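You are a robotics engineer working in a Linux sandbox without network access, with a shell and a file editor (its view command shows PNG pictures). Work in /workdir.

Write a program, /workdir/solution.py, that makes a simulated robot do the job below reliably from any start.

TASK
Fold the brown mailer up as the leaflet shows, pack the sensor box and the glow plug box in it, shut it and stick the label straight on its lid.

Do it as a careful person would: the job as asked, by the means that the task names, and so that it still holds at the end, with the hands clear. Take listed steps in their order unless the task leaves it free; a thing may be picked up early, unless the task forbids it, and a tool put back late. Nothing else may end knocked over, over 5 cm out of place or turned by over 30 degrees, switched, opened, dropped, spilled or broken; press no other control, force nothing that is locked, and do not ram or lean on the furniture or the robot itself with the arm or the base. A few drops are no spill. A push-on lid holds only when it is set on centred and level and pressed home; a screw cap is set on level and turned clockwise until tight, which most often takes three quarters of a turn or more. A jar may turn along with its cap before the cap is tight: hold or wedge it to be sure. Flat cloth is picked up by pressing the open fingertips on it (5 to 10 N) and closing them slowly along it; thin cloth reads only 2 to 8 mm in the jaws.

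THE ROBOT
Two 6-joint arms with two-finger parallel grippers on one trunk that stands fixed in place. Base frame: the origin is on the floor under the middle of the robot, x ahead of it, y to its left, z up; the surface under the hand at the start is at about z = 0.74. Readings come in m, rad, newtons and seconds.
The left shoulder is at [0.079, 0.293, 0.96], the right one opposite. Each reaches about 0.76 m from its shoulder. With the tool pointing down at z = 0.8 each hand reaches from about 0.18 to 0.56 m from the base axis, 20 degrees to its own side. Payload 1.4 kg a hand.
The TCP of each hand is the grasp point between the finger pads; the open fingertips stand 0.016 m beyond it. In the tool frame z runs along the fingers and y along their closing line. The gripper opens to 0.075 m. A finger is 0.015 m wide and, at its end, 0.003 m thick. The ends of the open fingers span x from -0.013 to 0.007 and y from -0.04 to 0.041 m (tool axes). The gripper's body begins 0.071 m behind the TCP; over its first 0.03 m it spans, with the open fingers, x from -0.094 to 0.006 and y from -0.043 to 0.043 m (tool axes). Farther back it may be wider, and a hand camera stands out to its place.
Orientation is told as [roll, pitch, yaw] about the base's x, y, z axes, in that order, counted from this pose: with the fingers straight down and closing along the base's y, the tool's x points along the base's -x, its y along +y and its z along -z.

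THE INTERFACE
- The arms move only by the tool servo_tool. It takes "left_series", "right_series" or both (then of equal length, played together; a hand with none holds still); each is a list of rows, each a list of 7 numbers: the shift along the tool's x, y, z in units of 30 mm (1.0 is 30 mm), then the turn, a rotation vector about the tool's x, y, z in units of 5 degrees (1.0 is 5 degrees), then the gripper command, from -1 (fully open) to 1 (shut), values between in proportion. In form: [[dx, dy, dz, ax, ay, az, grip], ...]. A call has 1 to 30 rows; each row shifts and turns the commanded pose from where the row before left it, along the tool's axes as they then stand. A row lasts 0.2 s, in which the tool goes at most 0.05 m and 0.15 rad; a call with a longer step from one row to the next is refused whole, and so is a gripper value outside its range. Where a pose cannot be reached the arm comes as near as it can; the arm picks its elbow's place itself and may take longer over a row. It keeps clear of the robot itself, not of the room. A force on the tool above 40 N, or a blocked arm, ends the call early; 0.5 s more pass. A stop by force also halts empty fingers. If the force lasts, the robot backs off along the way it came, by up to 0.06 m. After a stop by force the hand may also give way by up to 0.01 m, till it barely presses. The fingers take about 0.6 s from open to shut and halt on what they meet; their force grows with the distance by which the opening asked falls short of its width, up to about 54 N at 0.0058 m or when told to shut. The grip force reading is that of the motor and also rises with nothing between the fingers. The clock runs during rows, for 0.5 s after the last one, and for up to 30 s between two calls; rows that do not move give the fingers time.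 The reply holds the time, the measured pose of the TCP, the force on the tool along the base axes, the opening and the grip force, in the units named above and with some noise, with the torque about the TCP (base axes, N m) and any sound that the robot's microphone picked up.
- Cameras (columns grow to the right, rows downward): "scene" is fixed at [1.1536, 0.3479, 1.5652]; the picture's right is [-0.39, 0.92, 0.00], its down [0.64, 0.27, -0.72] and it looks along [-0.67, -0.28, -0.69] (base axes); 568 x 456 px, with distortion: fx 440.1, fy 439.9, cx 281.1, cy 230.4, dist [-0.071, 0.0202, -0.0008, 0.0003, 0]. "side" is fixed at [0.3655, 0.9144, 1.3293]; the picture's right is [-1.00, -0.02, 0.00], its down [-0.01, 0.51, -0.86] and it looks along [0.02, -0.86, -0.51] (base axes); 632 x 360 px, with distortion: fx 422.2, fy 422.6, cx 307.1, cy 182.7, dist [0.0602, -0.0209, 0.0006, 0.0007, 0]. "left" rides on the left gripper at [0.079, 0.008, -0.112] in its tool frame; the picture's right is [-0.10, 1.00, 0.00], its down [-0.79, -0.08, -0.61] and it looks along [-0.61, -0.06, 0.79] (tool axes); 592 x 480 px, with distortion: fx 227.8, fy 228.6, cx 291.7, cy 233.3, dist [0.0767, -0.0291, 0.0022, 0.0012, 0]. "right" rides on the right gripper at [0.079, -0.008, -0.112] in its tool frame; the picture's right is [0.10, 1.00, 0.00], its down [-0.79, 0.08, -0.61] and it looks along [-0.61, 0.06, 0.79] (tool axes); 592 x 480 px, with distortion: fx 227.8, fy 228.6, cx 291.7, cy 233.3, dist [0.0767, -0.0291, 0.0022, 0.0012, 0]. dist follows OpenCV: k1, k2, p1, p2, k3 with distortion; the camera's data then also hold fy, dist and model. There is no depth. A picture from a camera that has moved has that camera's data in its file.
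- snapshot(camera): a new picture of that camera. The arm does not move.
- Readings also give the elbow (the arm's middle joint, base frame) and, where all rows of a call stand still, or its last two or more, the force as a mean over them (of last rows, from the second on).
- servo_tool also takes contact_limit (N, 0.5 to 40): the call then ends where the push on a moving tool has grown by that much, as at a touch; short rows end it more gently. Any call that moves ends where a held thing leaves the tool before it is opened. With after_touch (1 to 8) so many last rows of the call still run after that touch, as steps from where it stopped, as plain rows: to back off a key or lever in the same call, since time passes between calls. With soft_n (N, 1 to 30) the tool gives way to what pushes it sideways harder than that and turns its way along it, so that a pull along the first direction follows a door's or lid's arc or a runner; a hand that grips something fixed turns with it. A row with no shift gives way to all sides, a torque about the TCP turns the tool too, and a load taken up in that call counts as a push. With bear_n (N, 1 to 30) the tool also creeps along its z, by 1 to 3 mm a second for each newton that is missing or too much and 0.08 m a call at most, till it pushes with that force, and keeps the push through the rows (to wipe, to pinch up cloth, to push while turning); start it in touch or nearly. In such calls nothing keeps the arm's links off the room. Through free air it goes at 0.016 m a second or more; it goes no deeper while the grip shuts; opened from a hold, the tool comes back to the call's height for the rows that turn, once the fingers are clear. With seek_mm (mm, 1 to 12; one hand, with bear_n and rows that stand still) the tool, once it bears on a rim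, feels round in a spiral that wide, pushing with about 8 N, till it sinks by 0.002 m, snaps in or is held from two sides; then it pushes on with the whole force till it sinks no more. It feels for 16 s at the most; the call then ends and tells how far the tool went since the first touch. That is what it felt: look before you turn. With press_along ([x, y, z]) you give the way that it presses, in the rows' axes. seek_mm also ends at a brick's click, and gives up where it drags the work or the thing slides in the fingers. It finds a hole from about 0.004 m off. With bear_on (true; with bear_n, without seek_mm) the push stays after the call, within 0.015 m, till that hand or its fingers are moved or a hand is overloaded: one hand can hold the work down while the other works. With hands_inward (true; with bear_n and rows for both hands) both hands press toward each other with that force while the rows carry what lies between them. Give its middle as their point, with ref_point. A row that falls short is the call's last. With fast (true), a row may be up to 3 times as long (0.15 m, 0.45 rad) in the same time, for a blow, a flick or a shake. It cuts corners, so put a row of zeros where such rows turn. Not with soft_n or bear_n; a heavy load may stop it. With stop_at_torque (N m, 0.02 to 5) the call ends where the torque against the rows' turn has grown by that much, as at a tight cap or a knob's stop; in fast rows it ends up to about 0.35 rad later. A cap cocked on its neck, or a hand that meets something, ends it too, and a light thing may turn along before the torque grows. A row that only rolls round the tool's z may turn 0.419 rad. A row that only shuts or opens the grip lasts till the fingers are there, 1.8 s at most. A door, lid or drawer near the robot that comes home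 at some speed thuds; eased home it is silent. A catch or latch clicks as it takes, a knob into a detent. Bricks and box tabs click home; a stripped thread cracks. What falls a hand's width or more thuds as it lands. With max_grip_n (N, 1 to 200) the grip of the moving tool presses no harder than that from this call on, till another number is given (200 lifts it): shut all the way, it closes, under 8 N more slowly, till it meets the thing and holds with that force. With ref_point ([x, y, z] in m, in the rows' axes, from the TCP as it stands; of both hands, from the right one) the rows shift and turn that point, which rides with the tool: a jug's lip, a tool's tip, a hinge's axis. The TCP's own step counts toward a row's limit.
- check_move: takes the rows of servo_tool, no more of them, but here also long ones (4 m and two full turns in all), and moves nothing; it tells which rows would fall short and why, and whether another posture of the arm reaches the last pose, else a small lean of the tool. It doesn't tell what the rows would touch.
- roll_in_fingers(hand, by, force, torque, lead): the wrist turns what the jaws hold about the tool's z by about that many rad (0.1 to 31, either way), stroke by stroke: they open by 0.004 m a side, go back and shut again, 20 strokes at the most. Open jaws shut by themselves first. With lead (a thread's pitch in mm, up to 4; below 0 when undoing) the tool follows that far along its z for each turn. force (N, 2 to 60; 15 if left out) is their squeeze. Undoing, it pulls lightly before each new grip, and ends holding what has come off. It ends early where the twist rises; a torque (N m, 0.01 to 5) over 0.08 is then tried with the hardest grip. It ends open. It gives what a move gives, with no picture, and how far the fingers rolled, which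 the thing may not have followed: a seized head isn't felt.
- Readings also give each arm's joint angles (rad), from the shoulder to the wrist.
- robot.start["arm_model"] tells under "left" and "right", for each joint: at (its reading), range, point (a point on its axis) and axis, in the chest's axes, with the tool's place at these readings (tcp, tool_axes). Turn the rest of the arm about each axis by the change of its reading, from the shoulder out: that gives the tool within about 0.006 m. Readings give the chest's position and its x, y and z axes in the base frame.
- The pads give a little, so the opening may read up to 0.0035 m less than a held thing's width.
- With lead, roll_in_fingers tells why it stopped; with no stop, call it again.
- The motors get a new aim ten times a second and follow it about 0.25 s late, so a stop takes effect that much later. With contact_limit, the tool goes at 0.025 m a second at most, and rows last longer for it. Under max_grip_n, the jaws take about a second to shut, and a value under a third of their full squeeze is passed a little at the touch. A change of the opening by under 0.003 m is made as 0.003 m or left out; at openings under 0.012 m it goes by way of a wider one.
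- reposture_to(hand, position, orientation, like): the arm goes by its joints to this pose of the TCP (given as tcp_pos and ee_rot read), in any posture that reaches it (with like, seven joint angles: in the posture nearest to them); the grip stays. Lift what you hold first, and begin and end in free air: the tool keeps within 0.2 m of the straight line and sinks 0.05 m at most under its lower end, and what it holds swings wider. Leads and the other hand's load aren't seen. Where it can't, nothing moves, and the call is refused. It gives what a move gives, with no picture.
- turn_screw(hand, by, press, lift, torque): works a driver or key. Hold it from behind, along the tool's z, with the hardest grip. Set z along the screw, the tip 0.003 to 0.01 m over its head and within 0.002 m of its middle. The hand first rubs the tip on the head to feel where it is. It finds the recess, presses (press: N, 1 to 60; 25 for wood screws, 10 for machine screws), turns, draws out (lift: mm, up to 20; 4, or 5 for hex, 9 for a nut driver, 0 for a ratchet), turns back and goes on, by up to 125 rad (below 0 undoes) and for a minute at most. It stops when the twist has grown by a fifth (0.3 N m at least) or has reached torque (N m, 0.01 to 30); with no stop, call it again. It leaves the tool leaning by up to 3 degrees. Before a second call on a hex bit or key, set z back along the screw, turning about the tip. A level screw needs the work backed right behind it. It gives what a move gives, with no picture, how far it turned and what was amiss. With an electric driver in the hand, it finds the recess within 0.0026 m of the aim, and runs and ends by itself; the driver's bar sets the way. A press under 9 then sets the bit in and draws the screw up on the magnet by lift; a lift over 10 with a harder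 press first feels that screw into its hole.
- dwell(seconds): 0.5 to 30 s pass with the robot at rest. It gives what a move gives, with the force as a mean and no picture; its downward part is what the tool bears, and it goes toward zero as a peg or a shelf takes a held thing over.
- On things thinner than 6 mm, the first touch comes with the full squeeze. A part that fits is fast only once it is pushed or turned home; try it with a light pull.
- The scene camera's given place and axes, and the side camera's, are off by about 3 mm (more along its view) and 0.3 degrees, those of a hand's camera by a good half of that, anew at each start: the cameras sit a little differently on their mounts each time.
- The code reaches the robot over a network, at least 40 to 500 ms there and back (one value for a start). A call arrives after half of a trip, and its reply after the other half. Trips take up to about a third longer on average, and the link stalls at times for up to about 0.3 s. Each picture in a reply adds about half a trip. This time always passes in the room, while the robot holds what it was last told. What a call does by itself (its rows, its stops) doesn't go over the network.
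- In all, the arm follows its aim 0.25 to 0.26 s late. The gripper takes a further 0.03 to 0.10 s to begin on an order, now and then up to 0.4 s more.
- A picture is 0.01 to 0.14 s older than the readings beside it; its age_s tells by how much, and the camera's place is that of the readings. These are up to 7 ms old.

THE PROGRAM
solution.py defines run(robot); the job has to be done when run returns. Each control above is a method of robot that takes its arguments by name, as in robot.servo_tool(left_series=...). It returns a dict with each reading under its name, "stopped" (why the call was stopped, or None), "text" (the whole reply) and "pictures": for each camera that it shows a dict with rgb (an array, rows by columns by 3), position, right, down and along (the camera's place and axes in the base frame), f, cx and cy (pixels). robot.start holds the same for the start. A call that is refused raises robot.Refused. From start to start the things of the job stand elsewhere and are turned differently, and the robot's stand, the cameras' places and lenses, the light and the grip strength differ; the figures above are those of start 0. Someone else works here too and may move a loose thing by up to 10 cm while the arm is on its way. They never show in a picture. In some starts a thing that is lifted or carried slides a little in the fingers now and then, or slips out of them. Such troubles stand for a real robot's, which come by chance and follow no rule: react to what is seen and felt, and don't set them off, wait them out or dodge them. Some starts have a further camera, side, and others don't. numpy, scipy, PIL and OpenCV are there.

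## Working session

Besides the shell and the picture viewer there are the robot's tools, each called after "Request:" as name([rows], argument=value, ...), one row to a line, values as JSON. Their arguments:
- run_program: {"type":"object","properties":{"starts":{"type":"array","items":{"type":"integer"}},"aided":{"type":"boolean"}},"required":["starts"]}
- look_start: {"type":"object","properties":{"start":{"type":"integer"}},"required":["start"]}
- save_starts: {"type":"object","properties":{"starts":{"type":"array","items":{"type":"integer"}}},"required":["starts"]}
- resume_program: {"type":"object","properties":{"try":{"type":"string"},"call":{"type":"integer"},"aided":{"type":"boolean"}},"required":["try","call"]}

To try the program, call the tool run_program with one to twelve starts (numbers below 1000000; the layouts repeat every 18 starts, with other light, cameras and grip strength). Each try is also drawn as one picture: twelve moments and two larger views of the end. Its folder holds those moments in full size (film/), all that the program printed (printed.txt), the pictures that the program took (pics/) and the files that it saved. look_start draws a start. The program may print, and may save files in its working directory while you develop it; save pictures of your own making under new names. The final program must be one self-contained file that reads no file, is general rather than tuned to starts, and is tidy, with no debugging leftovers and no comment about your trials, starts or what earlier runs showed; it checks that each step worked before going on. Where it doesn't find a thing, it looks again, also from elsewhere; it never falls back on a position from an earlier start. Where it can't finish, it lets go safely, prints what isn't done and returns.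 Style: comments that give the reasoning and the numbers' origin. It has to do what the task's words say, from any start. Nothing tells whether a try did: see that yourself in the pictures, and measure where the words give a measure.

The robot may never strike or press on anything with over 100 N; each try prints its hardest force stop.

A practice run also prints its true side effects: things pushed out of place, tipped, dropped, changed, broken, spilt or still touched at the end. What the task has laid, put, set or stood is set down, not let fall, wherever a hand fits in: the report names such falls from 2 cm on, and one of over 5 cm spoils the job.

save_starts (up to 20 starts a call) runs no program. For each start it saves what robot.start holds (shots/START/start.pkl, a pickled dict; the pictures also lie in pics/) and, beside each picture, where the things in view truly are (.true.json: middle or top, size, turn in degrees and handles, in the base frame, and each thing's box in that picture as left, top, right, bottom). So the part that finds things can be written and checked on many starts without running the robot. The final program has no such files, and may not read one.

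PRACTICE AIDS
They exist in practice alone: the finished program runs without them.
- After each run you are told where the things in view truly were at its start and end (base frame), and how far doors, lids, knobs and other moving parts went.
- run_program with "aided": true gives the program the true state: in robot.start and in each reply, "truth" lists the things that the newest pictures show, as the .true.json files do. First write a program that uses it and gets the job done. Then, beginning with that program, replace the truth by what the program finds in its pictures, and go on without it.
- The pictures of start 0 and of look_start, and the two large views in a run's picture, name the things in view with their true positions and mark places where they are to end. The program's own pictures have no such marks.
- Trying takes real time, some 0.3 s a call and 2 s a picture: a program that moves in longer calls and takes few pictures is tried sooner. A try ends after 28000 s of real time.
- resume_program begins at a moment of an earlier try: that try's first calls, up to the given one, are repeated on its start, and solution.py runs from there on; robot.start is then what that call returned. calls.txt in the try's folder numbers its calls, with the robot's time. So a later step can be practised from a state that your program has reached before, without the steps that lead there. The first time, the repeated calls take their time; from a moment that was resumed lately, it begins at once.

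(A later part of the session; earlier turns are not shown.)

```bash
cd /workdir && cat src/80_job.py src/90_run.py
```

```text
# ------------------------------------------------------------------ the job

LATCHED = {"outer": 90, "top": 82, "inner": 97, "front ear": 90, "back ear": 90}    # a finished side wall's creases
TUCKED = ("tuck", "left wing", "right wing")                                        # hidden once the lid is shut


class Step:
    """A part of the job: its words, how it is done and checked, the hardest poses that it asks
    of the hands (in the mailer's frame), and the hand and wall that hold the mailer meanwhile.
    A step that only eases later ones may be passed over when it will not succeed."""

    def __init__(self, what, act, done, clamp=None, eases=False, **aims):
        self.what, self.act, self.done, self.clamp, self.eases = what, act, done, clamp, eases
        self.tries = 5
        self.needs = [(hand, aim) for hand in aims for aim in aims[hand]]
        if clamp:
            self.needs += [(clamp[0], backed(clamp_aim(*clamp), 0.055)), (clamp[0], clamp_aim(*clamp).pushing(-HOLD_N * Z))]


class Job(Handler):
    def __init__(self, robot):
        super().__init__(robot)
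        self.latched = set()    # the finished side walls
        self.label = None       # x, y, yaw of the label on the lid, in the mailer's frame

    # -------------------------------------------------------------- front and back wall

    def stroke(self, hand, flap):
        """Lifts a flat flap's edge off the table."""
        self.pin(hand, stroke_aim(hand, flap, -2), 18, 0.04 * Z)
        # The jaws shut no farther than the flap is long, or the hind finger would slide onto it.
        length = EDGES[flap][2]
        self.grip(hand, (length - 0.5) / 1000, max_grip_n=200)
        # The last mm take up the pads' give: gently, unless the table's friction alone takes 8 N.
        self.grip(hand, (length - 4) / 1000, max_grip_n=13 if self.reading[hand + "_finger_force"] < 8 else 200)
        # The first degrees go slowly, so that the unloaded fingertip slides up to the edge before it rises.
        self.move(hand, self.placed([stroke_aim(hand, flap, a, length - 4, 19) for a in (-1.5, -1, -0.5, 0.5, 4, 10, 20, 30, 40)]), 0.1)
        self.trace("stroked", 90)
        self.move(hand, self.placed([stroke_aim(hand, flap, 40, 75, 10)]), max_grip_n=200)
        self.move(hand, self.placed([stroke_aim(hand, flap, a).moved(z * Z) for a, z in ((40, 0.008), (20, 0.04))]), 0.1)
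        self.tracker.expect(f"{hand} {flap}" if flap == "inner" else flap, 12)

    def expect_wall(self, wall, angle):
        """The ears are dragged back a little as they leave the table."""
        self.tracker.expect(wall, angle)
        for side in SIDE:
            self.tracker.expect(f"{side} {wall} ear", -9, 4)

    def raise_back(self):
        self.pin("right", BACK_PIN, 16)
        self.go("left", back_aim(*BACK_START).moved(0.05 * Z))
        self.arrive("left", back_aim(*BACK_START))
        self.drive("left", self.placed([back_aim(*p) for p in BACK]), tries=2, limit=10)
        self.robot.dwell(seconds=28)
        self.trace("peak", 120)
        out = [back_aim(a, 0, 50, 108, -70, lean, 70) for a, lean in ((140, 32), (115, 38), (95, 46), (78, 50))]
        self.ease("left", out + [backed(out[-1], 0.04)])
        self.let_go("right", mm(0, -40, 40))
        self.expect_wall("back", 82)
        self.tracker.expect("lid", -2, 4)

    def raise_front(self):
        self.park("right")
        self.pin("left", FRONT_PIN, way=mm(0, -35, 30))
        first = front_aim(0, 80).moved(0.005 * Z)
        self.go("right", first.moved(0.05 * Z))
        self.arrive("right", first)
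        way = [(min(self.angle("front") - 6, 20), 60), (25, 57), (45, 53), (62, 47), (78, 41), (90, 39), (115, 41), (140, 45), (156, 46)]
        way = self.placed([front_aim(*p) for p in way])
        self.drive("right", way[:5], tries=0, limit=11)
        # At the top of the arc the loaded wrist would spring up over the rim, so the push is turned downward.
        push = self.arms["right"].push[:3]
        self.move("right", [way[5].pushing(push - 0.45 * np.linalg.norm(push[:2]) * Z)], 0.1)
        self.drive("right", way[6:], tries=2, limit=11)
        self.robot.dwell(seconds=28)
        self.trace("peak", 80)
        self.ease("right", [front_aim(a, 46) for a in (140, 115, 95, 78)] + [backed(front_aim(78, 46), 0.03)])
        self.let_go("left", mm(0, -25, 30), mm(0, -50, 85))
        self.expect_wall("front", 87)

    # -------------------------------------------------------------- side walls

    def fold_ear(self, side, wall):
        lean, now = self.angle(wall), self.angle(f"{side} {wall} ear")
        first = ear_aim(side, wall, now, lean, 18, 26)
        self.go(side, backed(first, 0.04))
        self.arrive(side, first)
        # Beyond 90 degrees the push bends the wall outward, so the finger slides down the ear meanwhile.
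        way = [ear_aim(side, wall, a, min(90, lean + 6 * (a > 0)), 4, np.interp(a, [70, 130], [26, 12]))
               for a in (now, 10, 50, 75, 100, 125, 146) if a >= now]
        self.drive(side, self.placed(way), limit=8, tries=2)
        self.trace("ear", 100)
        self.robot.dwell(seconds=8)
        out = [ear_aim(side, wall, a, lean, 4, 14) for a in (120, 95, 68)]
        self.ease(side, out + [backed(out[-1], 0.04)])
        self.tracker.expect(f"{side} {wall} ear", 86)

    def right_back_wall(self, side):
        """Pulls the back wall upright by its ear."""
        lean = self.angle("back")
        grasp = at(side, on_panel("right back ear", (122, 96, 1.4), ear=90, back=lean), -90, 30, -90, 30)
        self.pinch(side, grasp, 0.045, 0.025)
        self.drive(side, self.placed([Aim(about(mm(0, WALL_Y, 1.4), X * rad(96 - lean)) @ grasp.at)]), limit=5, tries=1)
        self.trace("righted", 0)
        here = Aim(self.goal(side), 0.03)
        self.move(side, [here, backed(here, 0.045)])
        self.tracker.expect("back", 86, 4)

    def roll_wall(self, side):
        sprung, stood = self.angle(f"{side} outer") > 30, self.angle(f"{side} outer") > 85
        if not sprung and not self.latched and self.angle("back") < 84:
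            self.right_back_wall(side)
        first, *way = [roll_aim(side, *p) for p in (ROLL_AGAIN if sprung else ROLL_UP) + ROLL_DOWN]
        self.go(side, first.moved(0.04 * Z))
        self.arrive(side, first)
        self.clicks = 0
        self.drive(side, self.placed(way), tries=0)
        self.trace("rolled", 0)
        clicked = self.seat_tabs(side)
        self.move(side, self.placed([side_grasp(side, 26, 32)]))
        self.release(side, 0.032, 0.075)
        self.check_wall(side, clicked, stood)

    def check_wall(self, side, clicked, stood):
        """A wall whose tabs are out springs open. It is latched if it stands after both were
        heard to click, or if it stood already and still does after being pressed once more."""
        parts = ("outer", "top", "inner")
        for part in parts:
            self.tracker.expect(f"{side} {part}", LATCHED[part], 12 if part == "outer" and not clicked else 4)
        self.look()
        outer, top, inner = (self.angle(f"{side} {part}") for part in parts)
        if outer > 80 and clicked or outer > 85 and top + inner > 165 and stood:
            self.latched.add(side)
            for part, angle in LATCHED.items():
                self.tracker.lock(f"{side} {part}", angle)
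        elif outer < 30:    # the finger has passed over the flap
            self.tracker.expect(f"{side} top", 0, 2)
            self.tracker.expect(f"{side} inner", 6)

    def seat_tabs(self, side):
        """Pinches the wall, which slides its tabs along the floor to their slots, and works downward
        until both click. Rocking lets the outer pad slip, so that the inner one can draw them in."""
        for width in (0.0085, 0.0095, 0.009, 0.008, 0.01):
            self.move(side, self.placed([side_grasp(side, 36, 22)]), 0.06)
            self.grip(side, width)
            self.trace(f"pinched {self.reading[side + '_finger_force']}", 0)
            for z, lean in ((34, 44), (32, 22), (28, 40)):
                if self.clicks < 2:
                    self.move(side, self.placed([side_grasp(side, z, lean=lean).pushing(-16 * Z)]), 0.06)
                    self.trace(f"rocked {self.reading[side + '_finger_force']}", 0)
            if self.clicks >= 2:
                return True
        return False

    # -------------------------------------------------------------- packing

    def pack(self, name):
        down = berth_aim(name, self.take(name))
        # The box stays low over the table until it is beside the mailer, in case it slips.
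        with suppress(Blocked):
            self.bear(self.placed([down.moved(mm(-170, 0, 16))])[0])
        self.bear(self.placed([down.moved(0.085 * Z)])[0])
        self.confirm("left")
        self.arrive("left", backed(down, 0.068))
        self.put_down(self.placed([down])[0], 0.008, 0.085)

    def push_forward(self):
        """Spreads the jaws between the first box and the back wall, which leaves 10 mm for the tuck.

        A plain push would slide the light mailer along."""
        self.go("left", backed(spread_aim(0), 0.085))
        self.arrive("left", spread_aim(0))
        self.move("left", self.placed([spread_aim(t) for t in np.linspace(0.2, 1, 7)]), 0.05)
        self.drive("left", [], limit=3, tolerance=0.0015, tries=2)
        end = Aim(spread_aim(1).at, 0.03)
        self.move("left", self.placed([end, backed(end, 0.085)]), 0.1)
        del self.packed["glow plug box"]

    # -------------------------------------------------------------- the lid

    def bend_tuck(self):
        def turning(lid, tuck, rest):
            return Aim(tuck_grasp("right", lid, tuck).at, torque=0.23 * rad(tuck - rest) * X)

        self.pinch("right", tuck_grasp("right", self.angle("lid"), self.angle("tuck"), 36), 0.075, 0.055)
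        self.move("right", self.placed([turning(-14, 50, 24), turning(-22, 80, 40), turning(-28, 108, 55)]), 0.08)
        self.trace("bent", 90, 10)
        self.move("right", self.placed([turning(-20, 80, 55), turning(-14, 55, 55)]), 0.08)
        self.release("right", 0.04, 0.075)
        self.tracker.expect("lid", -4, 4)
        self.tracker.expect("tuck", 50)

    def fold_wing(self, side):
        lid, now = self.angle("lid"), rad(self.angle(f"{side} wing"))
        first = wing_aim(side, lid, WING_X + 46 * np.cos(now), 46 * np.sin(now) - 20, 56)
        self.go(side, backed(first, 0.035))
        self.arrive(side, first)
        self.drive(side, self.placed([wing_aim(side, lid, *p) for p in WING]), limit=8, tries=2)
        self.move(side, self.placed([wing_aim(side, lid, 46, 20, 21.5)]), 0.05)
        self.trace("wing", 60)
        self.robot.dwell(seconds=8)
        self.move(side, self.placed([wing_aim(side, lid, *p) for p in ((52, 40, 50), (80, 42, 56), (115, 36, 56))]), 0.1)
        self.tracker.expect(f"{side} wing", 96)

    def tuck_in(self):
        lid, tuck = self.angle("lid"), self.angle("tuck")
        first = tuck_aim(lid, tuck, off=16)
        self.go("right", first.moved(0.03 * Z))
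        self.arrive("right", first)
        # Both creases give under the one finger. It stays put only while it pushes square on the tuck,
        # so the lid is given the angle that takes the drag out of the push.
        for tuck in np.linspace(tuck, 98, 9):
            self.drive("right", self.placed([tuck_aim(lid, tuck)]), limit=10, tries=1)
            along = self.tracker.frame[:3, :3] @ turn(X * rad(lid + tuck)) @ Z
            lid = min(45, lid + np.clip(np.interp(tuck, [50, 85], [8, 0]) - 5 * self.arms["right"].push[:3] @ along, -6, 10))
        self.trace(f"tuck {lid:.0f}", 90, 3)
        way = self.placed([tuck_aim(max(a, lid + 2), *rest) for a, *rest in TUCK_IN])
        self.drive("right", way[:2], limit=10, tries=2)
        self.trace("tuck", 90, 3)
        self.drive("right", way[2:], limit=10, tries=2)
        self.trace("pinch", 90, 3)

    def shut(self):
        self.pin("left", rim_aim("left"), 20, mm(-25, 0, 35))
        if self.angle("lid") > 66 and self.angle("tuck") > 85:
            self.go("right", LID_DOWN[0].moved(0.03 * Z))
        else:
            self.tuck_in()
        self.move("right", self.placed(LID_DOWN), 0.05)
        self.trace("shut", 90, 3)
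        self.robot.dwell(seconds=28)
        self.let_go("right", 0.05 * Z)
        self.let_go("left", mm(-25, 0, 35))
        self.tracker.expect("lid", 180 - self.angle("back"))
        for crease in TUCKED:
            self.tracker.expect(crease, 90, 4)
        self.look()
        if self.is_shut():
            for crease in TUCKED:
                self.tracker.lock(crease, 90)

    def is_shut(self):
        """The lid is level within 5 degrees, and the tuck does not stand out in front."""
        return self.angle("back") + self.angle("lid") > 175 and self.angle("tuck") > 78

    # -------------------------------------------------------------- the label

    def label_way(self):
        """The swing and flip with which the right hand can best both take the label and lay it."""
        feeder = inverse(self.things["feeder"][0])

        def score(way):
            taking = feeder @ np.array([backed(label_aim(-28, 4, 35, *way), 0.035).at, label_aim(-16, 80, 35, *way).at])
            laying = [("right", label_aim(y, z, 45, *way).within(LABEL_SEAT)) for y, z in LAY + [(-58, 36)]]
            here = self.room(self.tracker["mailer"][None, :3], laying)[0]
            return min(1, self.comfort("right", taking, 0.03, panel_blocks(self.tracker["mailer"])).min()) + 0.4 * max(here, 0) - abs(way[0]) / 300

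        return max(((swing, flip) for swing in (0, 15, -15, 30, -30) for flip in (1, -1)), key=score)

    def stick_label(self):
        if self.label is not None:
            raise Failed("it has stuck askew and cannot be taken off again")
        self.park("left")
        way = self.label_way()
        lay = [label_aim(y, z, 45, *way).within(LABEL_SEAT) for y, z in LAY]
        out = [label_aim(y, z, 45, *way, 14).within(LABEL_SEAT) for y, z in ((-19, 21), (-32, 26), (-58, 36))]
        self.settle([("right", aim) for aim in lay + out] + [("left", LABEL_PINS[0])])
        grasp = label_aim(-28, 4, 35, *way, 30)
        feeder = inverse(self.things["feeder"][0])
        self.reach("right", backed(grasp, 0.035).within(feeder))
        self.find_label()
        if gap(feeder, inverse(self.things["feeder"][0]))[0] > 0.015:
            raise Moved("the label keeps moving")
        feeder = inverse(self.things["feeder"][0])
        for aim in (backed(grasp, 0.02), grasp):
            self.move("right", [aim.within(feeder)])
            self.trim("right")
        self.grip("right", 0)
        self.move("right", [label_aim(y, z, 35, *way).within(feeder) for y, z in ((-26, 14), (-20, 30), (-16, 50), (-16, 80))], 0.04)
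        self.trace("label taken", 0)
        self.reach("right", self.placed(lay)[0])
        self.glance("right")
        self.arrive("right", lay[0])
        self.move("right", self.placed(lay[1:]), 0.04)
        self.pin("left", self.roomiest("left", LABEL_PINS), 8, mm(-15, 0, 35))
        self.move("right", self.placed(out), 0.03)
        self.let_go("left", mm(-15, 0, 35))
        self.trace("label laid", 0)
        self.park("left")
        self.go("right", label_press("right", 27).moved(0.03 * Z))
        for y in (27, 0, -27):
            self.press("right", self.placed([label_press("right", y)])[0], 10)
            self.let_go("right")
        self.let_go("right", 0.05 * Z)
        self.check_label()

    def check_label(self):
        for _ in range(2):
            self.label = self.spot_on_mailer("label", self.look(), LABEL_SEAT[2, 3], ())
            if self.label is not None:
                return
            self.peer("right", apply(self.tracker.frame, LABEL_SEAT[:3, 3]), range(90, 271, 30), (60, 78), 0.22)

    def is_labelled(self):
        return self.label is not None and abs(wrap(self.label[2], np.pi)) < rad(8)

    # -------------------------------------------------------------- the order of work

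    def stages(self):
        """The leaflet's steps, in groups within which a step may be undone by a later one."""
        def over(crease, angle, carrier=None):
            """A fold is past mending, and so counts as done, once the panel that follows it is well on its way."""
            return lambda: self.angle(crease) > angle or carrier is not None and self.angle(carrier) > 50

        def edge(hand, flap):
            crease, carrier = {"front": ("front", None), "tuck": ("tuck", "back"), "inner": (f"{hand} inner", f"{hand} outer")}[flap]
            return Step(f"lifting the {crease} flap's edge", partial(self.stroke, hand, flap), over(crease, 9, carrier), eases=True,
                        **{hand: [stroke_aim(hand, flap, tilt, 75, 20) for tilt in (0, 20, 40)]})

        def side_wall(side, clamp):
            steps = [edge(side, "inner")]
            for wall in ("front", "back"):
                first = ear_aim(side, wall, -13, 85, 18, 26)
                aims = [backed(first, 0.04), first, ear_aim(side, wall, 146, 88), backed(ear_aim(side, wall, 68, 88), 0.04)]
                steps.append(Step(f"folding the {side} {wall} ear", partial(self.fold_ear, side, wall),
                                  over(f"{side} {wall} ear", 62, f"{side} outer"), clamp, **{side: aims}))
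            aims = [roll_aim(side, *p) for p in (ROLL_UP + ROLL_DOWN)[::2]] + [backed(side_grasp(side, 18), 0.085)]
            return steps + [Step(f"rolling the {side} wall", partial(self.roll_wall, side), lambda: side in self.latched, clamp, **{side: aims})]

        def box(name):
            return Step(f"packing the {name}", partial(self.pack, name), lambda: name in self.packed,
                        left=[berth_aim(name), berth_aim(name).moved(0.085 * Z), berth_aim(name).moved(mm(-170, 0, 16))])

        def wing(side):
            return Step(f"folding the {side} wing", partial(self.fold_wing, side), over(f"{side} wing", 82, "lid"), (OTHER[side], "front"),
                        **{side: [backed(wing_aim(side, -6, 128, -20, 56), 0.035), *(wing_aim(side, -6, *p) for p in WING[1::2])]})

        clearing = [Step(f"moving the {name} out of the way", partial(self.set_aside, name), partial(self.aside, name), eases=True)
                    for name in BOXES]
        folding = [
            [edge("left", "front")],
            [edge("left", "tuck"),
             Step("raising the back wall", self.raise_back, over("back", 70), right=[BACK_PIN.pushing(-HOLD_N * Z)],
                  left=[back_aim(*p) for p in [BACK_START] + BACK[1::2]])],
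            [edge("left", "front"),
             Step("raising the front wall", self.raise_front, over("front", 72), left=[FRONT_PIN.pushing(-HOLD_N * Z)],
                  right=[front_aim(*p) for p in ((0, 80), (45, 52), (90, 37), (120, 41), (156, 46))])],
            [edge("right", "inner")],
            side_wall("left", ("right", "front")),
            side_wall("right", ("left", "side")),
        ]
        return [clearing + stage for stage in folding] + [
            [box("glow plug box"),
             Step("making room for the second box", self.push_forward, lambda: self.packed["glow plug box"][1] < -0.019, eases=True,
                  left=[spread_aim(0), backed(spread_aim(1), 0.085)])],
            [box("sensor box")],
            [Step("bending the tuck", self.bend_tuck, over("tuck", 36, "lid"), ("left", "front"),
                  right=[backed(tuck_grasp("right", -14, 20, 36), 0.075), tuck_grasp("right", -28, 108)]),
             wing("right"), wing("left"),
             Step("shutting the lid", self.shut, self.is_shut, left=[rim_aim("left").pushing(-20 * Z)],
                  right=[tuck_aim(-3, 48, off=16).moved(0.03 * Z), *(tuck_aim(*p) for p in TUCK_IN), LID_DOWN[1]])],
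            [Step("sticking the label on", self.stick_label, self.is_labelled)],
        ]

    def attempt(self, step, later):
        self.trace("== " + step.what)
        self.settle(step.needs, *later[:4])
        if step.clamp:
            self.clamp(*step.clamp)
        else:
            self.unclamp()
            for hand in set(HANDS) - {hand for hand, _ in step.needs} if step.needs else ():
                self.park(hand)
        step.act()

    @staticmethod
    def pending(stages):
        """The steps from the first undone one on."""
        return list(dropwhile(lambda step: step.eases and step.tries <= 0 or step.done(), sum(stages, [])))

    def work(self, stages):
        """Does the first step that the pictures show undone until a stage is complete; takes finished stages off the list."""
        while stages:
            if not self.pending(stages[:1]):
                del stages[0]
                continue
            step, *later = self.pending(stages)
            if step.tries <= 0:
                raise Failed(f"{step.what} did not succeed")
            try:
                self.attempt(step, [other.needs for other in later if other.needs])
                step.tries -= 1
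            except (Failed, self.robot.Refused) as trouble:
                print(f"{step.what}: {trouble}")
                step.tries -= 0.5 if isinstance(trouble, Moved) else 1
                self.withdraw()
                self.tracker.loosen(0.005, 7)
            self.review()


def run(robot):
    job = Job(robot)
    stages = job.stages()
    try:
        job.survey()
        job.work(stages)
    except (Failed, robot.Refused) as trouble:
        print(f"Stopping: {trouble}.")
        print("Not done: " + "; ".join(step.what for step in job.pending(stages) if not step.eases) + ".")
    finally:
        with suppress(robot.Refused):
            job.withdraw()
            job.park_both()
```

```bash
cd /workdir && cat src/75_handle.py
```

```text
# ------------------------------------------------------------------ holding and moving things

HOLD_N, DRAG_N, GENTLE_N = 25.0, 11.0, 9.0
NEAR_EDGE = 0.30                   # the table begins up to 0.28 m ahead of the robot
CLEAR_Y = 0.42                     # the blank and the hands sweep the table up to here
EASY_PLACE = np.array([0.42, 0.42, TABLE])      # there the left hand can take a box however it is turned
WORK_PLACES = grid_of(np.arange(0.35, 0.53, 0.0125), np.arange(-0.14, 0.29, 0.02), rad(np.arange(-130, 6, 5)))


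class Handler(Watcher):
    """Holds, slides and carries the mailer and the boxes."""

    def __init__(self, robot):
        super().__init__(robot)
        self.taken_at = None    # where the left hand last lifted a box

    def go(self, hand, aim):
        """Travels to an aim in the mailer's frame and makes sure that the mailer is still there."""
        self.reach(hand, aim.within(self.tracker.frame))
        self.confirm(hand)

    def confirm(self, hand):
        before = self.tracker["mailer"][:3].copy()
        self.glance(hand)
        if way_length(way_between(before, self.tracker["mailer"][:3])) > 0.015:
            raise Moved("the mailer keeps moving")

    def roomiest(self, hand, aims):
        """The first of some aims in the mailer's frame that leaves room to the other arm, or else the best."""
        chain, poses = self.chains[hand], self.tracker.frame @ np.array([aim.at for aim in aims])
        between_arms = apart(arm_balls(chain, np.nan_to_num(chain.angles(poses)), 0), self.balls(OTHER[hand]))
        return aims[np.argmax(np.minimum(self.comfort(hand, poses, 0, self.things.values()), between_arms / 0.02).clip(max=1))]

    def trim(self, hand):
        """Takes out what friction leaves of a move; returns the force that this takes."""
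        self.drive(hand, [], limit=4, tolerance=0.0015, tries=2)
        return self.arms[hand].push[:3]

    def arrive(self, hand, aim):
        self.move(hand, self.placed([aim]))
        return self.trim(hand)

    def pin(self, hand, aim, force=HOLD_N, way=0.06 * Z):
        """Presses the fingertips on the mailer, coming in from the given way."""
        self.go(hand, aim.moved(way))
        self.press(hand, aim.within(self.tracker.frame), force)

    def press(self, hand, aim, force):
        """Down by position first: force alone would bend the soft wrist and slide the tips."""
        self.move(hand, [aim.moved(0.008 * Z)])
        trim = self.trim(hand) * [1, 1, 0]
        self.lean_on(hand, aim.moved(-0.006 * Z).pushing(trim), aim, force)

    def lean_on(self, hand, first, aim, force):
        """The joints' friction adds to the force that is read, so the robot may stop; then less has to do."""
        for share in (1, 0.7, 0.5):
            if self.move(hand, [first, aim.pushing(-share * force * Z)], 0.06):
                return

    def let_go(self, hand, *way):
        here = Aim(self.goal(hand))
        self.move(hand, [here, here.moved(0.01 * Z)] + [here.moved(self.tracker.frame[:3, :3] @ step) for step in way], 0.12)

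    def release(self, hand, width=0.034, distance=0.06):
        here = Aim(self.goal(hand))
        self.move(hand, [here], 0.1)
        self.grip(hand, width, max_grip_n=200)
        self.move(hand, [backed(here, distance)])

    def ease(self, hand, aims):
        """Goes back with a springy flap: the force is gone by the third aim."""
        force = self.arms[hand].push[:3]
        self.move(hand, [aim.pushing(force * max(0, 1 - (i + 1) / 3)) for i, aim in enumerate(self.placed(aims))], 0.12)

    def pinch(self, hand, grasp, distance, near):
        """Takes a standing panel between the jaws, lining them up just before it."""
        self.go(hand, backed(grasp, distance))
        self.arrive(hand, backed(grasp, near))
        self.arrive(hand, grasp)
        self.grip(hand, 0)

    def clamp(self, hand, wall):
        """Holds the mailer down by its front wall, kept upright, or by a finished side wall."""
        if self.clamped == (hand, wall):
            return
        self.unclamp()
        if wall == "front":
            self.pinch(hand, front_grasp(OTHER[hand], self.angle("front"), width=30), 0.05, 0.028)
        else:
            self.pinch(hand, side_grasp(hand, 42, width=34), 0.06, 0.04)
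        self.clamped = hand, wall
        held, = self.placed([clamp_aim(hand, wall)])
        self.lean_on(hand, held, held, HOLD_N)
        if wall == "front":
            self.tracker.expect("front", 90, 3)

    def unclamp(self):
        if self.clamped:
            hand, self.clamped = self.clamped[0], None
            self.release(hand)
            self.glance(hand)

    # -------------------------------------------------------------- finding room

    def mailer_gap(self, places):
        """How far the mailer, folded as it is now, would be from the other things at these places."""
        poses = panel_poses(np.r_[0, 0, 0, self.tracker["mailer"][3:]])
        rim = np.vstack([apply(poses[name], OUTLINES[name]) for name in NAMES]) - TABLE * Z
        rim = rim[np.linalg.norm(rim[:, :2], axis=1) > 0.1][::2]
        return clearance((apply(frame_at(places), rim), 0), self.things.values())

    def room(self, places, needs):
        """The least comfort of some (hand, aim) pairs with the mailer at each of these places."""
        score, frames = np.full(len(places), 1.3), frame_at(places)
        for hand, aim in needs:
            keep = np.flatnonzero(score > 0)
            poses = frames[keep] @ aim.at
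            on_table = 1 + (poses[:, 0, 3] - NEAR_EDGE) / 0.03 + 99 * (aim.at[2, 3] > 0.01)
            push = np.hstack([frames[keep, :3, :3] @ part for part in aim.push.reshape(2, 3)]) if aim.push.any() else None
            score[keep] = np.min([score[keep], on_table, self.comfort(hand, poses, aim.width, self.things.values(), push=push, frames=frames[keep])], 0)
        return score

    def choose_place(self, needs, *later):
        """The place with most room for a step, and for as many later ones as can be; and that room."""
        now = self.tracker["mailer"][:3]
        places = np.vstack([now, WORK_PLACES])
        score = self.room(places, needs)
        places, score = places[score > 0], score[score > 0]
        score = np.minimum(score, self.mailer_gap(places) / 0.02)
        if not (score > 0.05).any():
            raise Failed("there is no room to work on the mailer")
        worth, lasting = np.interp(score, [-9, 0.8, 1.3], [-9, 0.8, 1]) - 0.4 * way_length(way_between(now, places)), score
        for more in later:
            lasting = np.minimum(lasting, self.room(places, more))
            worth = worth + np.interp(lasting, [0.5, 0.8, 1.3], [0, 0.15, 0.2])
        return places[np.argmax(worth)], score[np.argmax(worth)]

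    def next_leg(self, place):
        """The first straight stretch of a way to a place on which the mailer keeps clear of things."""
        now = self.tracker["mailer"][:3]
        short = way_between(now, place)
        ends, vias = [], []
        for change in (short, short - [0, 0, 2 * np.pi * np.sign(short[2])])[:1 + (abs(short[2]) > rad(100))]:
            middle = grid_of(np.arange(0.3, 0.53, 0.03), np.arange(-0.06, 0.25, 0.04), now[2] + change[2] * np.array([0, 0.5, 1]))
            vias += [now + change, *middle]
            ends += [now + change] * (1 + len(middle))
        vias, ends = np.array(vias), np.array(ends)
        length = way_length(vias - now) + way_length(ends - vias) + 0.03 * (vias != ends).any(1)
        wanted, best = min(0.02, self.mailer_gap(np.array([now, place])).min() - 0.004), (-np.inf,)
        for i in np.argsort(length):
            if way_length(vias[i] - now) > 0.025 or i == 0:
                spare = self.mailer_gap(np.vstack([np.linspace(now, vias[i], 14), np.linspace(vias[i], ends[i], 14)])).min() - wanted
                best = max(best, (min(spare, 0) - 0.01 * length[i], i))
                if spare >= 0:
                    break
        change = vias[best[1]] - now
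        return change / np.ceil(abs(change[2]) / rad(65) + 1e-6)     # a wrist can follow about that far

    def settle(self, needs, *later):
        """Moves the mailer until the hands have room for a step."""
        if self.room(self.tracker["mailer"][None, :3], needs)[0] > 0.6:
            return
        for tries in range(10):
            (place, best), now = self.choose_place(needs, *later), self.tracker["mailer"][:3]
            if self.room(now[None], needs)[0] > (0.6 - 0.05 * tries) * min(1, best) and way_length(way_between(now, place)) < 0.03:
                return
            self.unclamp()
            self.trace(f"to {place[:2] * 1000} {deg(place[2]):.0f} room {best:.2f}")
            change = self.next_leg(place)
            shifts = [self.carry] if self.angle("front") > 65 and self.angle("lid") < 45 else [self.drag, partial(self.drag, detour=0)]
            if not any(shift(change * share) for share in (1, 0.5, 0.25) for shift in shifts):
                raise Failed("the hands cannot move the mailer where it is needed")
            self.look()
        raise Failed("the mailer does not stay where it is needed")

    def drag(self, change, detour=1):
        """Slides the mailer by x, y, yaw under a fingertip of each hand; False if they cannot reach."""
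        state = self.tracker["mailer"].copy()
        # Fingertips creep over the card by about a fifth of their way, and lose the first few mm.
        places = state[:3] + np.linspace(0, 1.17 + 0.006 / way_length(change), 7)[:, None] * change
        # They slip when they turn it on the spot, but not while it slides: so it is taken aside and back.
        aside = detour * np.interp(0.3 * abs(change[2]) - np.linalg.norm(change[:2]), [0, 0.01, 0.07], [0, 0.02, 0.035])
        middles = places[3] + aside * np.array([heading(a) for a in rad(np.arange(0, 360, 45))])
        middle = middles[np.argmax(3 * np.minimum(self.mailer_gap(middles), 0.03) - np.linalg.norm(middles[:, :2] - WORK_PLACES[:, :2].mean(0), axis=1))]
        frames = frame_at(places + np.bartlett(7)[:, None] * (middle - places[3]))
        poses = panel_poses(state)
        if self.angle("lid") > 80:
            spots, flat, standing = [mm(x, y, 69) for x in (-62, 62) for y in (-25, 0, 25)], ["lid"], []
        else:
            flat = [name for name in NAMES if poses[name][2, 2] > 0.998]
            standing = panel_blocks(state, [name for name in NAMES if poses[name][2, 2] < 0.9])
            spots = [mm(x, y, 2.8) for x in (-55, 0, 55) for y in (-85, 0, 88, 173, 245)] + [mm(x, 0, 2.8) for x in (-195, -125, 125, 195)]
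        ground = [(back, low - 0.02 * Z, high + 0.02 * Z) for back, low, high in panel_blocks(state, flat)]
        options = {hand: [] for hand in HANDS}
        for hand in HANDS:
            chain = self.chains[hand]
            for spot in spots:
                point = apply(frames[3], spot)
                # A finger that creeps off the card's edge would jam on the table.
                creep = 0.3 * (apply(frames[-1], spot) - apply(frames[0], spot)) @ frames[3, :3, :3]
                around = apply(frames[0], spot + creep + 0.012 * np.array([X, -X, Y, -Y]))
                if clearance((around[:, None], 0), ground).max() > 0.002 or clearance((apply(frames[0], [spot]), 0), ground) > 0:
                    continue
                home = (chain.point[0] - point) * [1, 1, 0]
                push = np.c_[DRAG_N * (0.4 * unit(np.gradient(apply(frames, [spot])[:, 0], axis=0)) - Z), np.zeros((7, 3))]
                for camera, lean, toward in [(camera, *way) for camera in (0, 60, -60)
                                             for way in ((0, home), (25, home), (25, -SIDE[hand] * Y))]:
                    path = frames @ inverse(frames[3]) @ tool(point, turn(Z * rad(camera)) @ home, lean, toward)
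                    score = self.comfort(hand, path, 0, self.things.values(), push=push, frames=frames).min()
                    if score > 0.4 and path[:, 0, 3].min() > NEAR_EDGE - 0.06 * (spot[2] < 0.01):
                        balls = arm_balls(chain, chain.angles(path), 0)
                        options[hand].append((min(score, clearance((balls[0][0], balls[1]), standing) / 0.025), path, balls))
        best = (0.4, None)
        for left in options["left"]:
            for right in options["right"]:
                score = min(left[0], right[0], np.interp(gap(left[1][0], right[1][0])[0], [0, 0.1, 0.35], [0, 0.6, 1.2]))
                if score > best[0]:
                    score = min(score, apart(left[2], right[2]).min() / 0.05)
                    best = max(best, (score, (left[1], right[1])), key=lambda option: option[0])
        if best[1] is None:
            return False
        for hand, path in zip(HANDS, best[1]):
            self.go(hand, Aim(inverse(frames[0]) @ shifted(path[0], 0.04 * Z), 0.004))
        paths = {hand: self.tracker.frame @ inverse(frames[0]) @ path for hand, path in zip(HANDS, best[1])}
        self.move_both({hand: [Aim(shifted(path[0], 0.008 * Z)), Aim(path[0], force=-DRAG_N * Z)] for hand, path in paths.items()}, 0.08)
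        # The table's friction, about 0.4 of the push, is made up for ahead of time.
        self.move_both({hand: [Aim(B, force=DRAG_N * (0.4 * unit((B - A)[:3, 3]) - Z)) for A, B in zip(path, path[1:])]
                        for hand, path in paths.items()}, 0.08)
        for _ in range(3):
            if max(np.linalg.norm(self.behind(hand)[:2]) for hand in HANDS) > 0.008:
                self.move_both({hand: [Aim(path[-1], force=self.arms[hand].push[:3] + 0.7 * self.correction(hand, np.array([X, Y])))]
                                for hand, path in paths.items()})
        ends = {hand: Aim(pose(self.tip(hand)[:3, 3], self.goal(hand)[:3, :3])) for hand in HANDS}
        self.move_both({hand: [end.pushing(-DRAG_N * Z), end, end.moved(0.05 * Z)] for hand, end in ends.items()}, 0.1)
        self.tracker.expect_place(state[:3] + change, 0.02)
        return True

    def carry(self, change):
        """Moves the mailer by x, y, yaw by its front wall; False if no hand can."""
        wall, places = self.angle("front"), self.tracker["mailer"][:3] + np.linspace(0, 1, 7)[:, None] * change
        frames = frame_at(places)
        panels = panel_blocks(self.tracker["mailer"], [name for name in NAMES if name != "front"])

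        def score(way):
            hand, grasp = way
            entry = frames[0] @ np.array([grasp.at, backed(grasp, 0.05).at])
            return min(self.comfort(hand, frames @ grasp.at, 0, self.things.values(), frames=frames).min(),
                       self.comfort(hand, entry, grasp.width, panels, 0.008).min(), 1.2 - abs(grasp.at[0, 2]) / 2)

        hand, grasp = max(((hand, front_grasp(side, wall, x, lean, 30)) for hand in HANDS for side in HANDS
                           for x in (-44, -26, 26) for lean in (0, 16, 32)), key=score)
        if score((hand, grasp)) < 0.35:
            return False
        self.park(OTHER[hand])
        self.pinch(hand, grasp, 0.05, 0.025)
        grasp = Aim(grasp.at)
        self.move(hand, [grasp.moved(0.01 * Z).within(frame) for frame in frames], 0.06)
        self.tracker.expect_place(places[-1], 0.006)
        self.arrive(hand, grasp)
        self.release(hand, 0.03, 0.05)
        return True

    # -------------------------------------------------------------- the boxes

    def box_way(self, name):
        """How the left hand best takes a box from the table: comfort, flip and lean."""
        back, low, high = self.things[name]
        others = [thing for thing in self.obstacles() if thing is not self.things[name]]

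        def score(flip, lean):
            grasp = box_grasp(flip, lean).within(inverse(back))
            poses = np.array([aim.at for aim in (grasp.moved(0.008 * Z), backed(grasp, 0.06), grasp.moved(0.04 * Z))])
            return min(1, self.comfort("left", poses, 2 * high[1] + 0.03, others, 0.008).min()) - lean / 100

        return max((score(flip, lean), flip, lean) for flip in (1, -1) for lean in (0, 10, 20, 30))

    def nudge(self, name):
        """Pushes a box that cannot be taken where it lies toward a better place, square on one of its sides."""
        frame, half = inverse(self.things[name][0]), BOXES[name] / 2
        others = [thing for thing in self.obstacles() if thing is not self.things[name]]
        home, wanted = self.chains["left"].point[0] - frame[:3, 3], EASY_PLACE - frame[:3, 3]
        options = []
        for side, camera, lean in grid_of(*[rad([0, 90, 180, 270])] * 2, [0, 25, 40, 55]):
            way = frame[:3, :3] @ heading(side)
            length, spare = np.clip(way @ wanted / 2, 0.05, 0.12), 0.012 + 0.011 * np.tan(rad(lean))
            point = frame[:3, 3] - (np.abs(heading(side)) @ half + spare) * way + 0.01 * Z
            # Two fingertips side by side push straighter; one behind the other, they reach 3 cm farther.
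            first = Aim(tool(point, turn(Z * camera) @ way, lean, home), 0.02 * abs(np.cos(camera)))
            aims = [first.moved(0.035 * Z), first, first.moved((spare + length) * way)]
            score = min(self.comfort("left", np.array([aim.at for aim in aims]), first.width, others + [TABLE_TOP], 0.006).min(),
                        0.8 + 10 * first.width, 0.5 + clearance((frame[None, :3, 3] + length * way, half[0]), others) / 0.1)
            options.append((score * (1.2 + way @ unit(wanted)) - lean / 400, aims))
        above, first, last = max(options, key=lambda option: option[0])[1]
        self.reach("left", above)
        if self.box_change(name) is not None:
            self.move("left", [first, last, last.moved(0.05 * Z)], 0.07)
            self.find_box(name)

    def box_change(self, name):
        """A closer look at a box: the small motion that corrects its place, or None if it is elsewhere."""
        back = self.things[name][0]
        self.find_box(name)
        if name in self.packed:
            raise Moved(f"the {name} lies in the mailer")
        change = place_of(back @ inverse(self.things[name][0]))
        change[2] = wrap(change[2], np.pi)      # a box looks the same from both ends
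        return inverse(back) @ shifted(frame_at(change), -TABLE * Z) @ back if way_length(change) < 0.02 else None

    def holds(self, name):
        """Whether the left jaws stand as wide as the box is, or as it is high if it has been tipped over."""
        return np.abs(self.width("left") - BOXES[name][1:]).min() < 0.007

    def take(self, name):
        """The left hand lifts a box off the table; returns the lean that it holds it with."""
        for _ in range(6):
            score, flip, lean = self.box_way(name)
            if score < 0.1:
                self.nudge(name)
                continue
            back, _, high = self.things[name]
            grasp = box_grasp(flip, lean, 2 * high[1] + 0.03).within(inverse(back))
            self.reach("left", backed(grasp, 0.06))
            change = self.box_change(name)
            if change is None:
                continue
            grasp = grasp.within(change)
            for aim in (backed(grasp, 0.025), grasp):
                self.move("left", [aim])
                self.trim("left")
            self.grip("left", 0, max_grip_n=GENTLE_N)
            self.taken_at = Aim(grasp.at)
            if self.holds(name):
                self.move("left", [self.taken_at.moved(0.02 * Z)], 0.08)
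            if self.holds(name):
                middle = np.linspace(-1, 1, 5)[:, None] * (high[0] - 0.01) * X + high[2] / 2 * Z
                self.arms["left"].load = np.c_[apply(inverse(box_grasp(flip, lean).at), middle), np.full(5, 0.016)]
                del self.things[name]
                self.trace(f"taken {flip} {lean}")
                return lean
            self.release("left", grasp.width)
        raise Failed(f"the {name} cannot be picked up")

    def bear(self, aim):
        """Carries the box in the left hand to an aim in the base frame."""
        self.reach("left", aim)
        if self.width("left") < 0.012:
            self.arms["left"].load = NO_LOAD
            raise Moved("a box keeps slipping out of the hand")

    def put_down(self, aim, spare, distance):
        """Lowers the box onto what is under it, opens by that much and backs off."""
        self.move("left", [backed(aim, 0.002)])
        self.trim("left")
        self.move("left", [backed(aim, -0.002)])
        self.grip("left", min(FULL_OPENING, self.width("left") + spare), max_grip_n=200)
        self.arms["left"].load = NO_LOAD
        self.move("left", [backed(aim, distance)], 0.1)

    def withdraw(self):
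        """A box in the hand first goes back to where it came from."""
        if len(self.arms["left"].load):
            with suppress(Failed):
                self.bear(self.taken_at.moved(0.02 * Z))
                self.put_down(self.taken_at, 0.025, 0.06)
        super().withdraw()

    def aside(self, name):
        """Whether a box lies out of the way of the folding."""
        if name not in self.things:
            return name in self.packed
        back, low, high = self.things[name]
        return apply(inverse(back), grid_of(*zip(low, high)))[:, 1].min() > CLEAR_Y

    def set_aside(self, name):
        lean = self.take(name)
        spots = frame_at(grid_of(np.arange(0.32, 0.56, 0.015), np.arange(0.45, 0.53, 0.015), rad(np.arange(-180, 180, 30))))
        axis = np.linspace(-0.5, 0.5, 5)[:, None] * (BOXES[name][0] - 0.02) * spots[:, None, :3, 0] + spots[:, None, :3, 3]
        half, grasp = BOXES[name][1] / 2, box_grasp(1, lean)
        score = np.min([self.comfort("left", spots @ aim.at, FULL_OPENING, self.things.values(), 0.012) for aim in (grasp, backed(grasp, 0.06))]
                       + [clearance((axis, half), self.obstacles()) / 0.025, (axis[..., 0].min(1) - NEAR_EDGE) / 0.02,
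                          (axis[..., 1].min(1) - half - CLEAR_Y) / 0.025], 0)
        down = grasp.within(spots[np.argmax(np.minimum(score, 1) - spots[:, 0, 3])])
        self.bear(down.moved(0.02 * Z))
        self.put_down(down, 0.025, 0.06)
```

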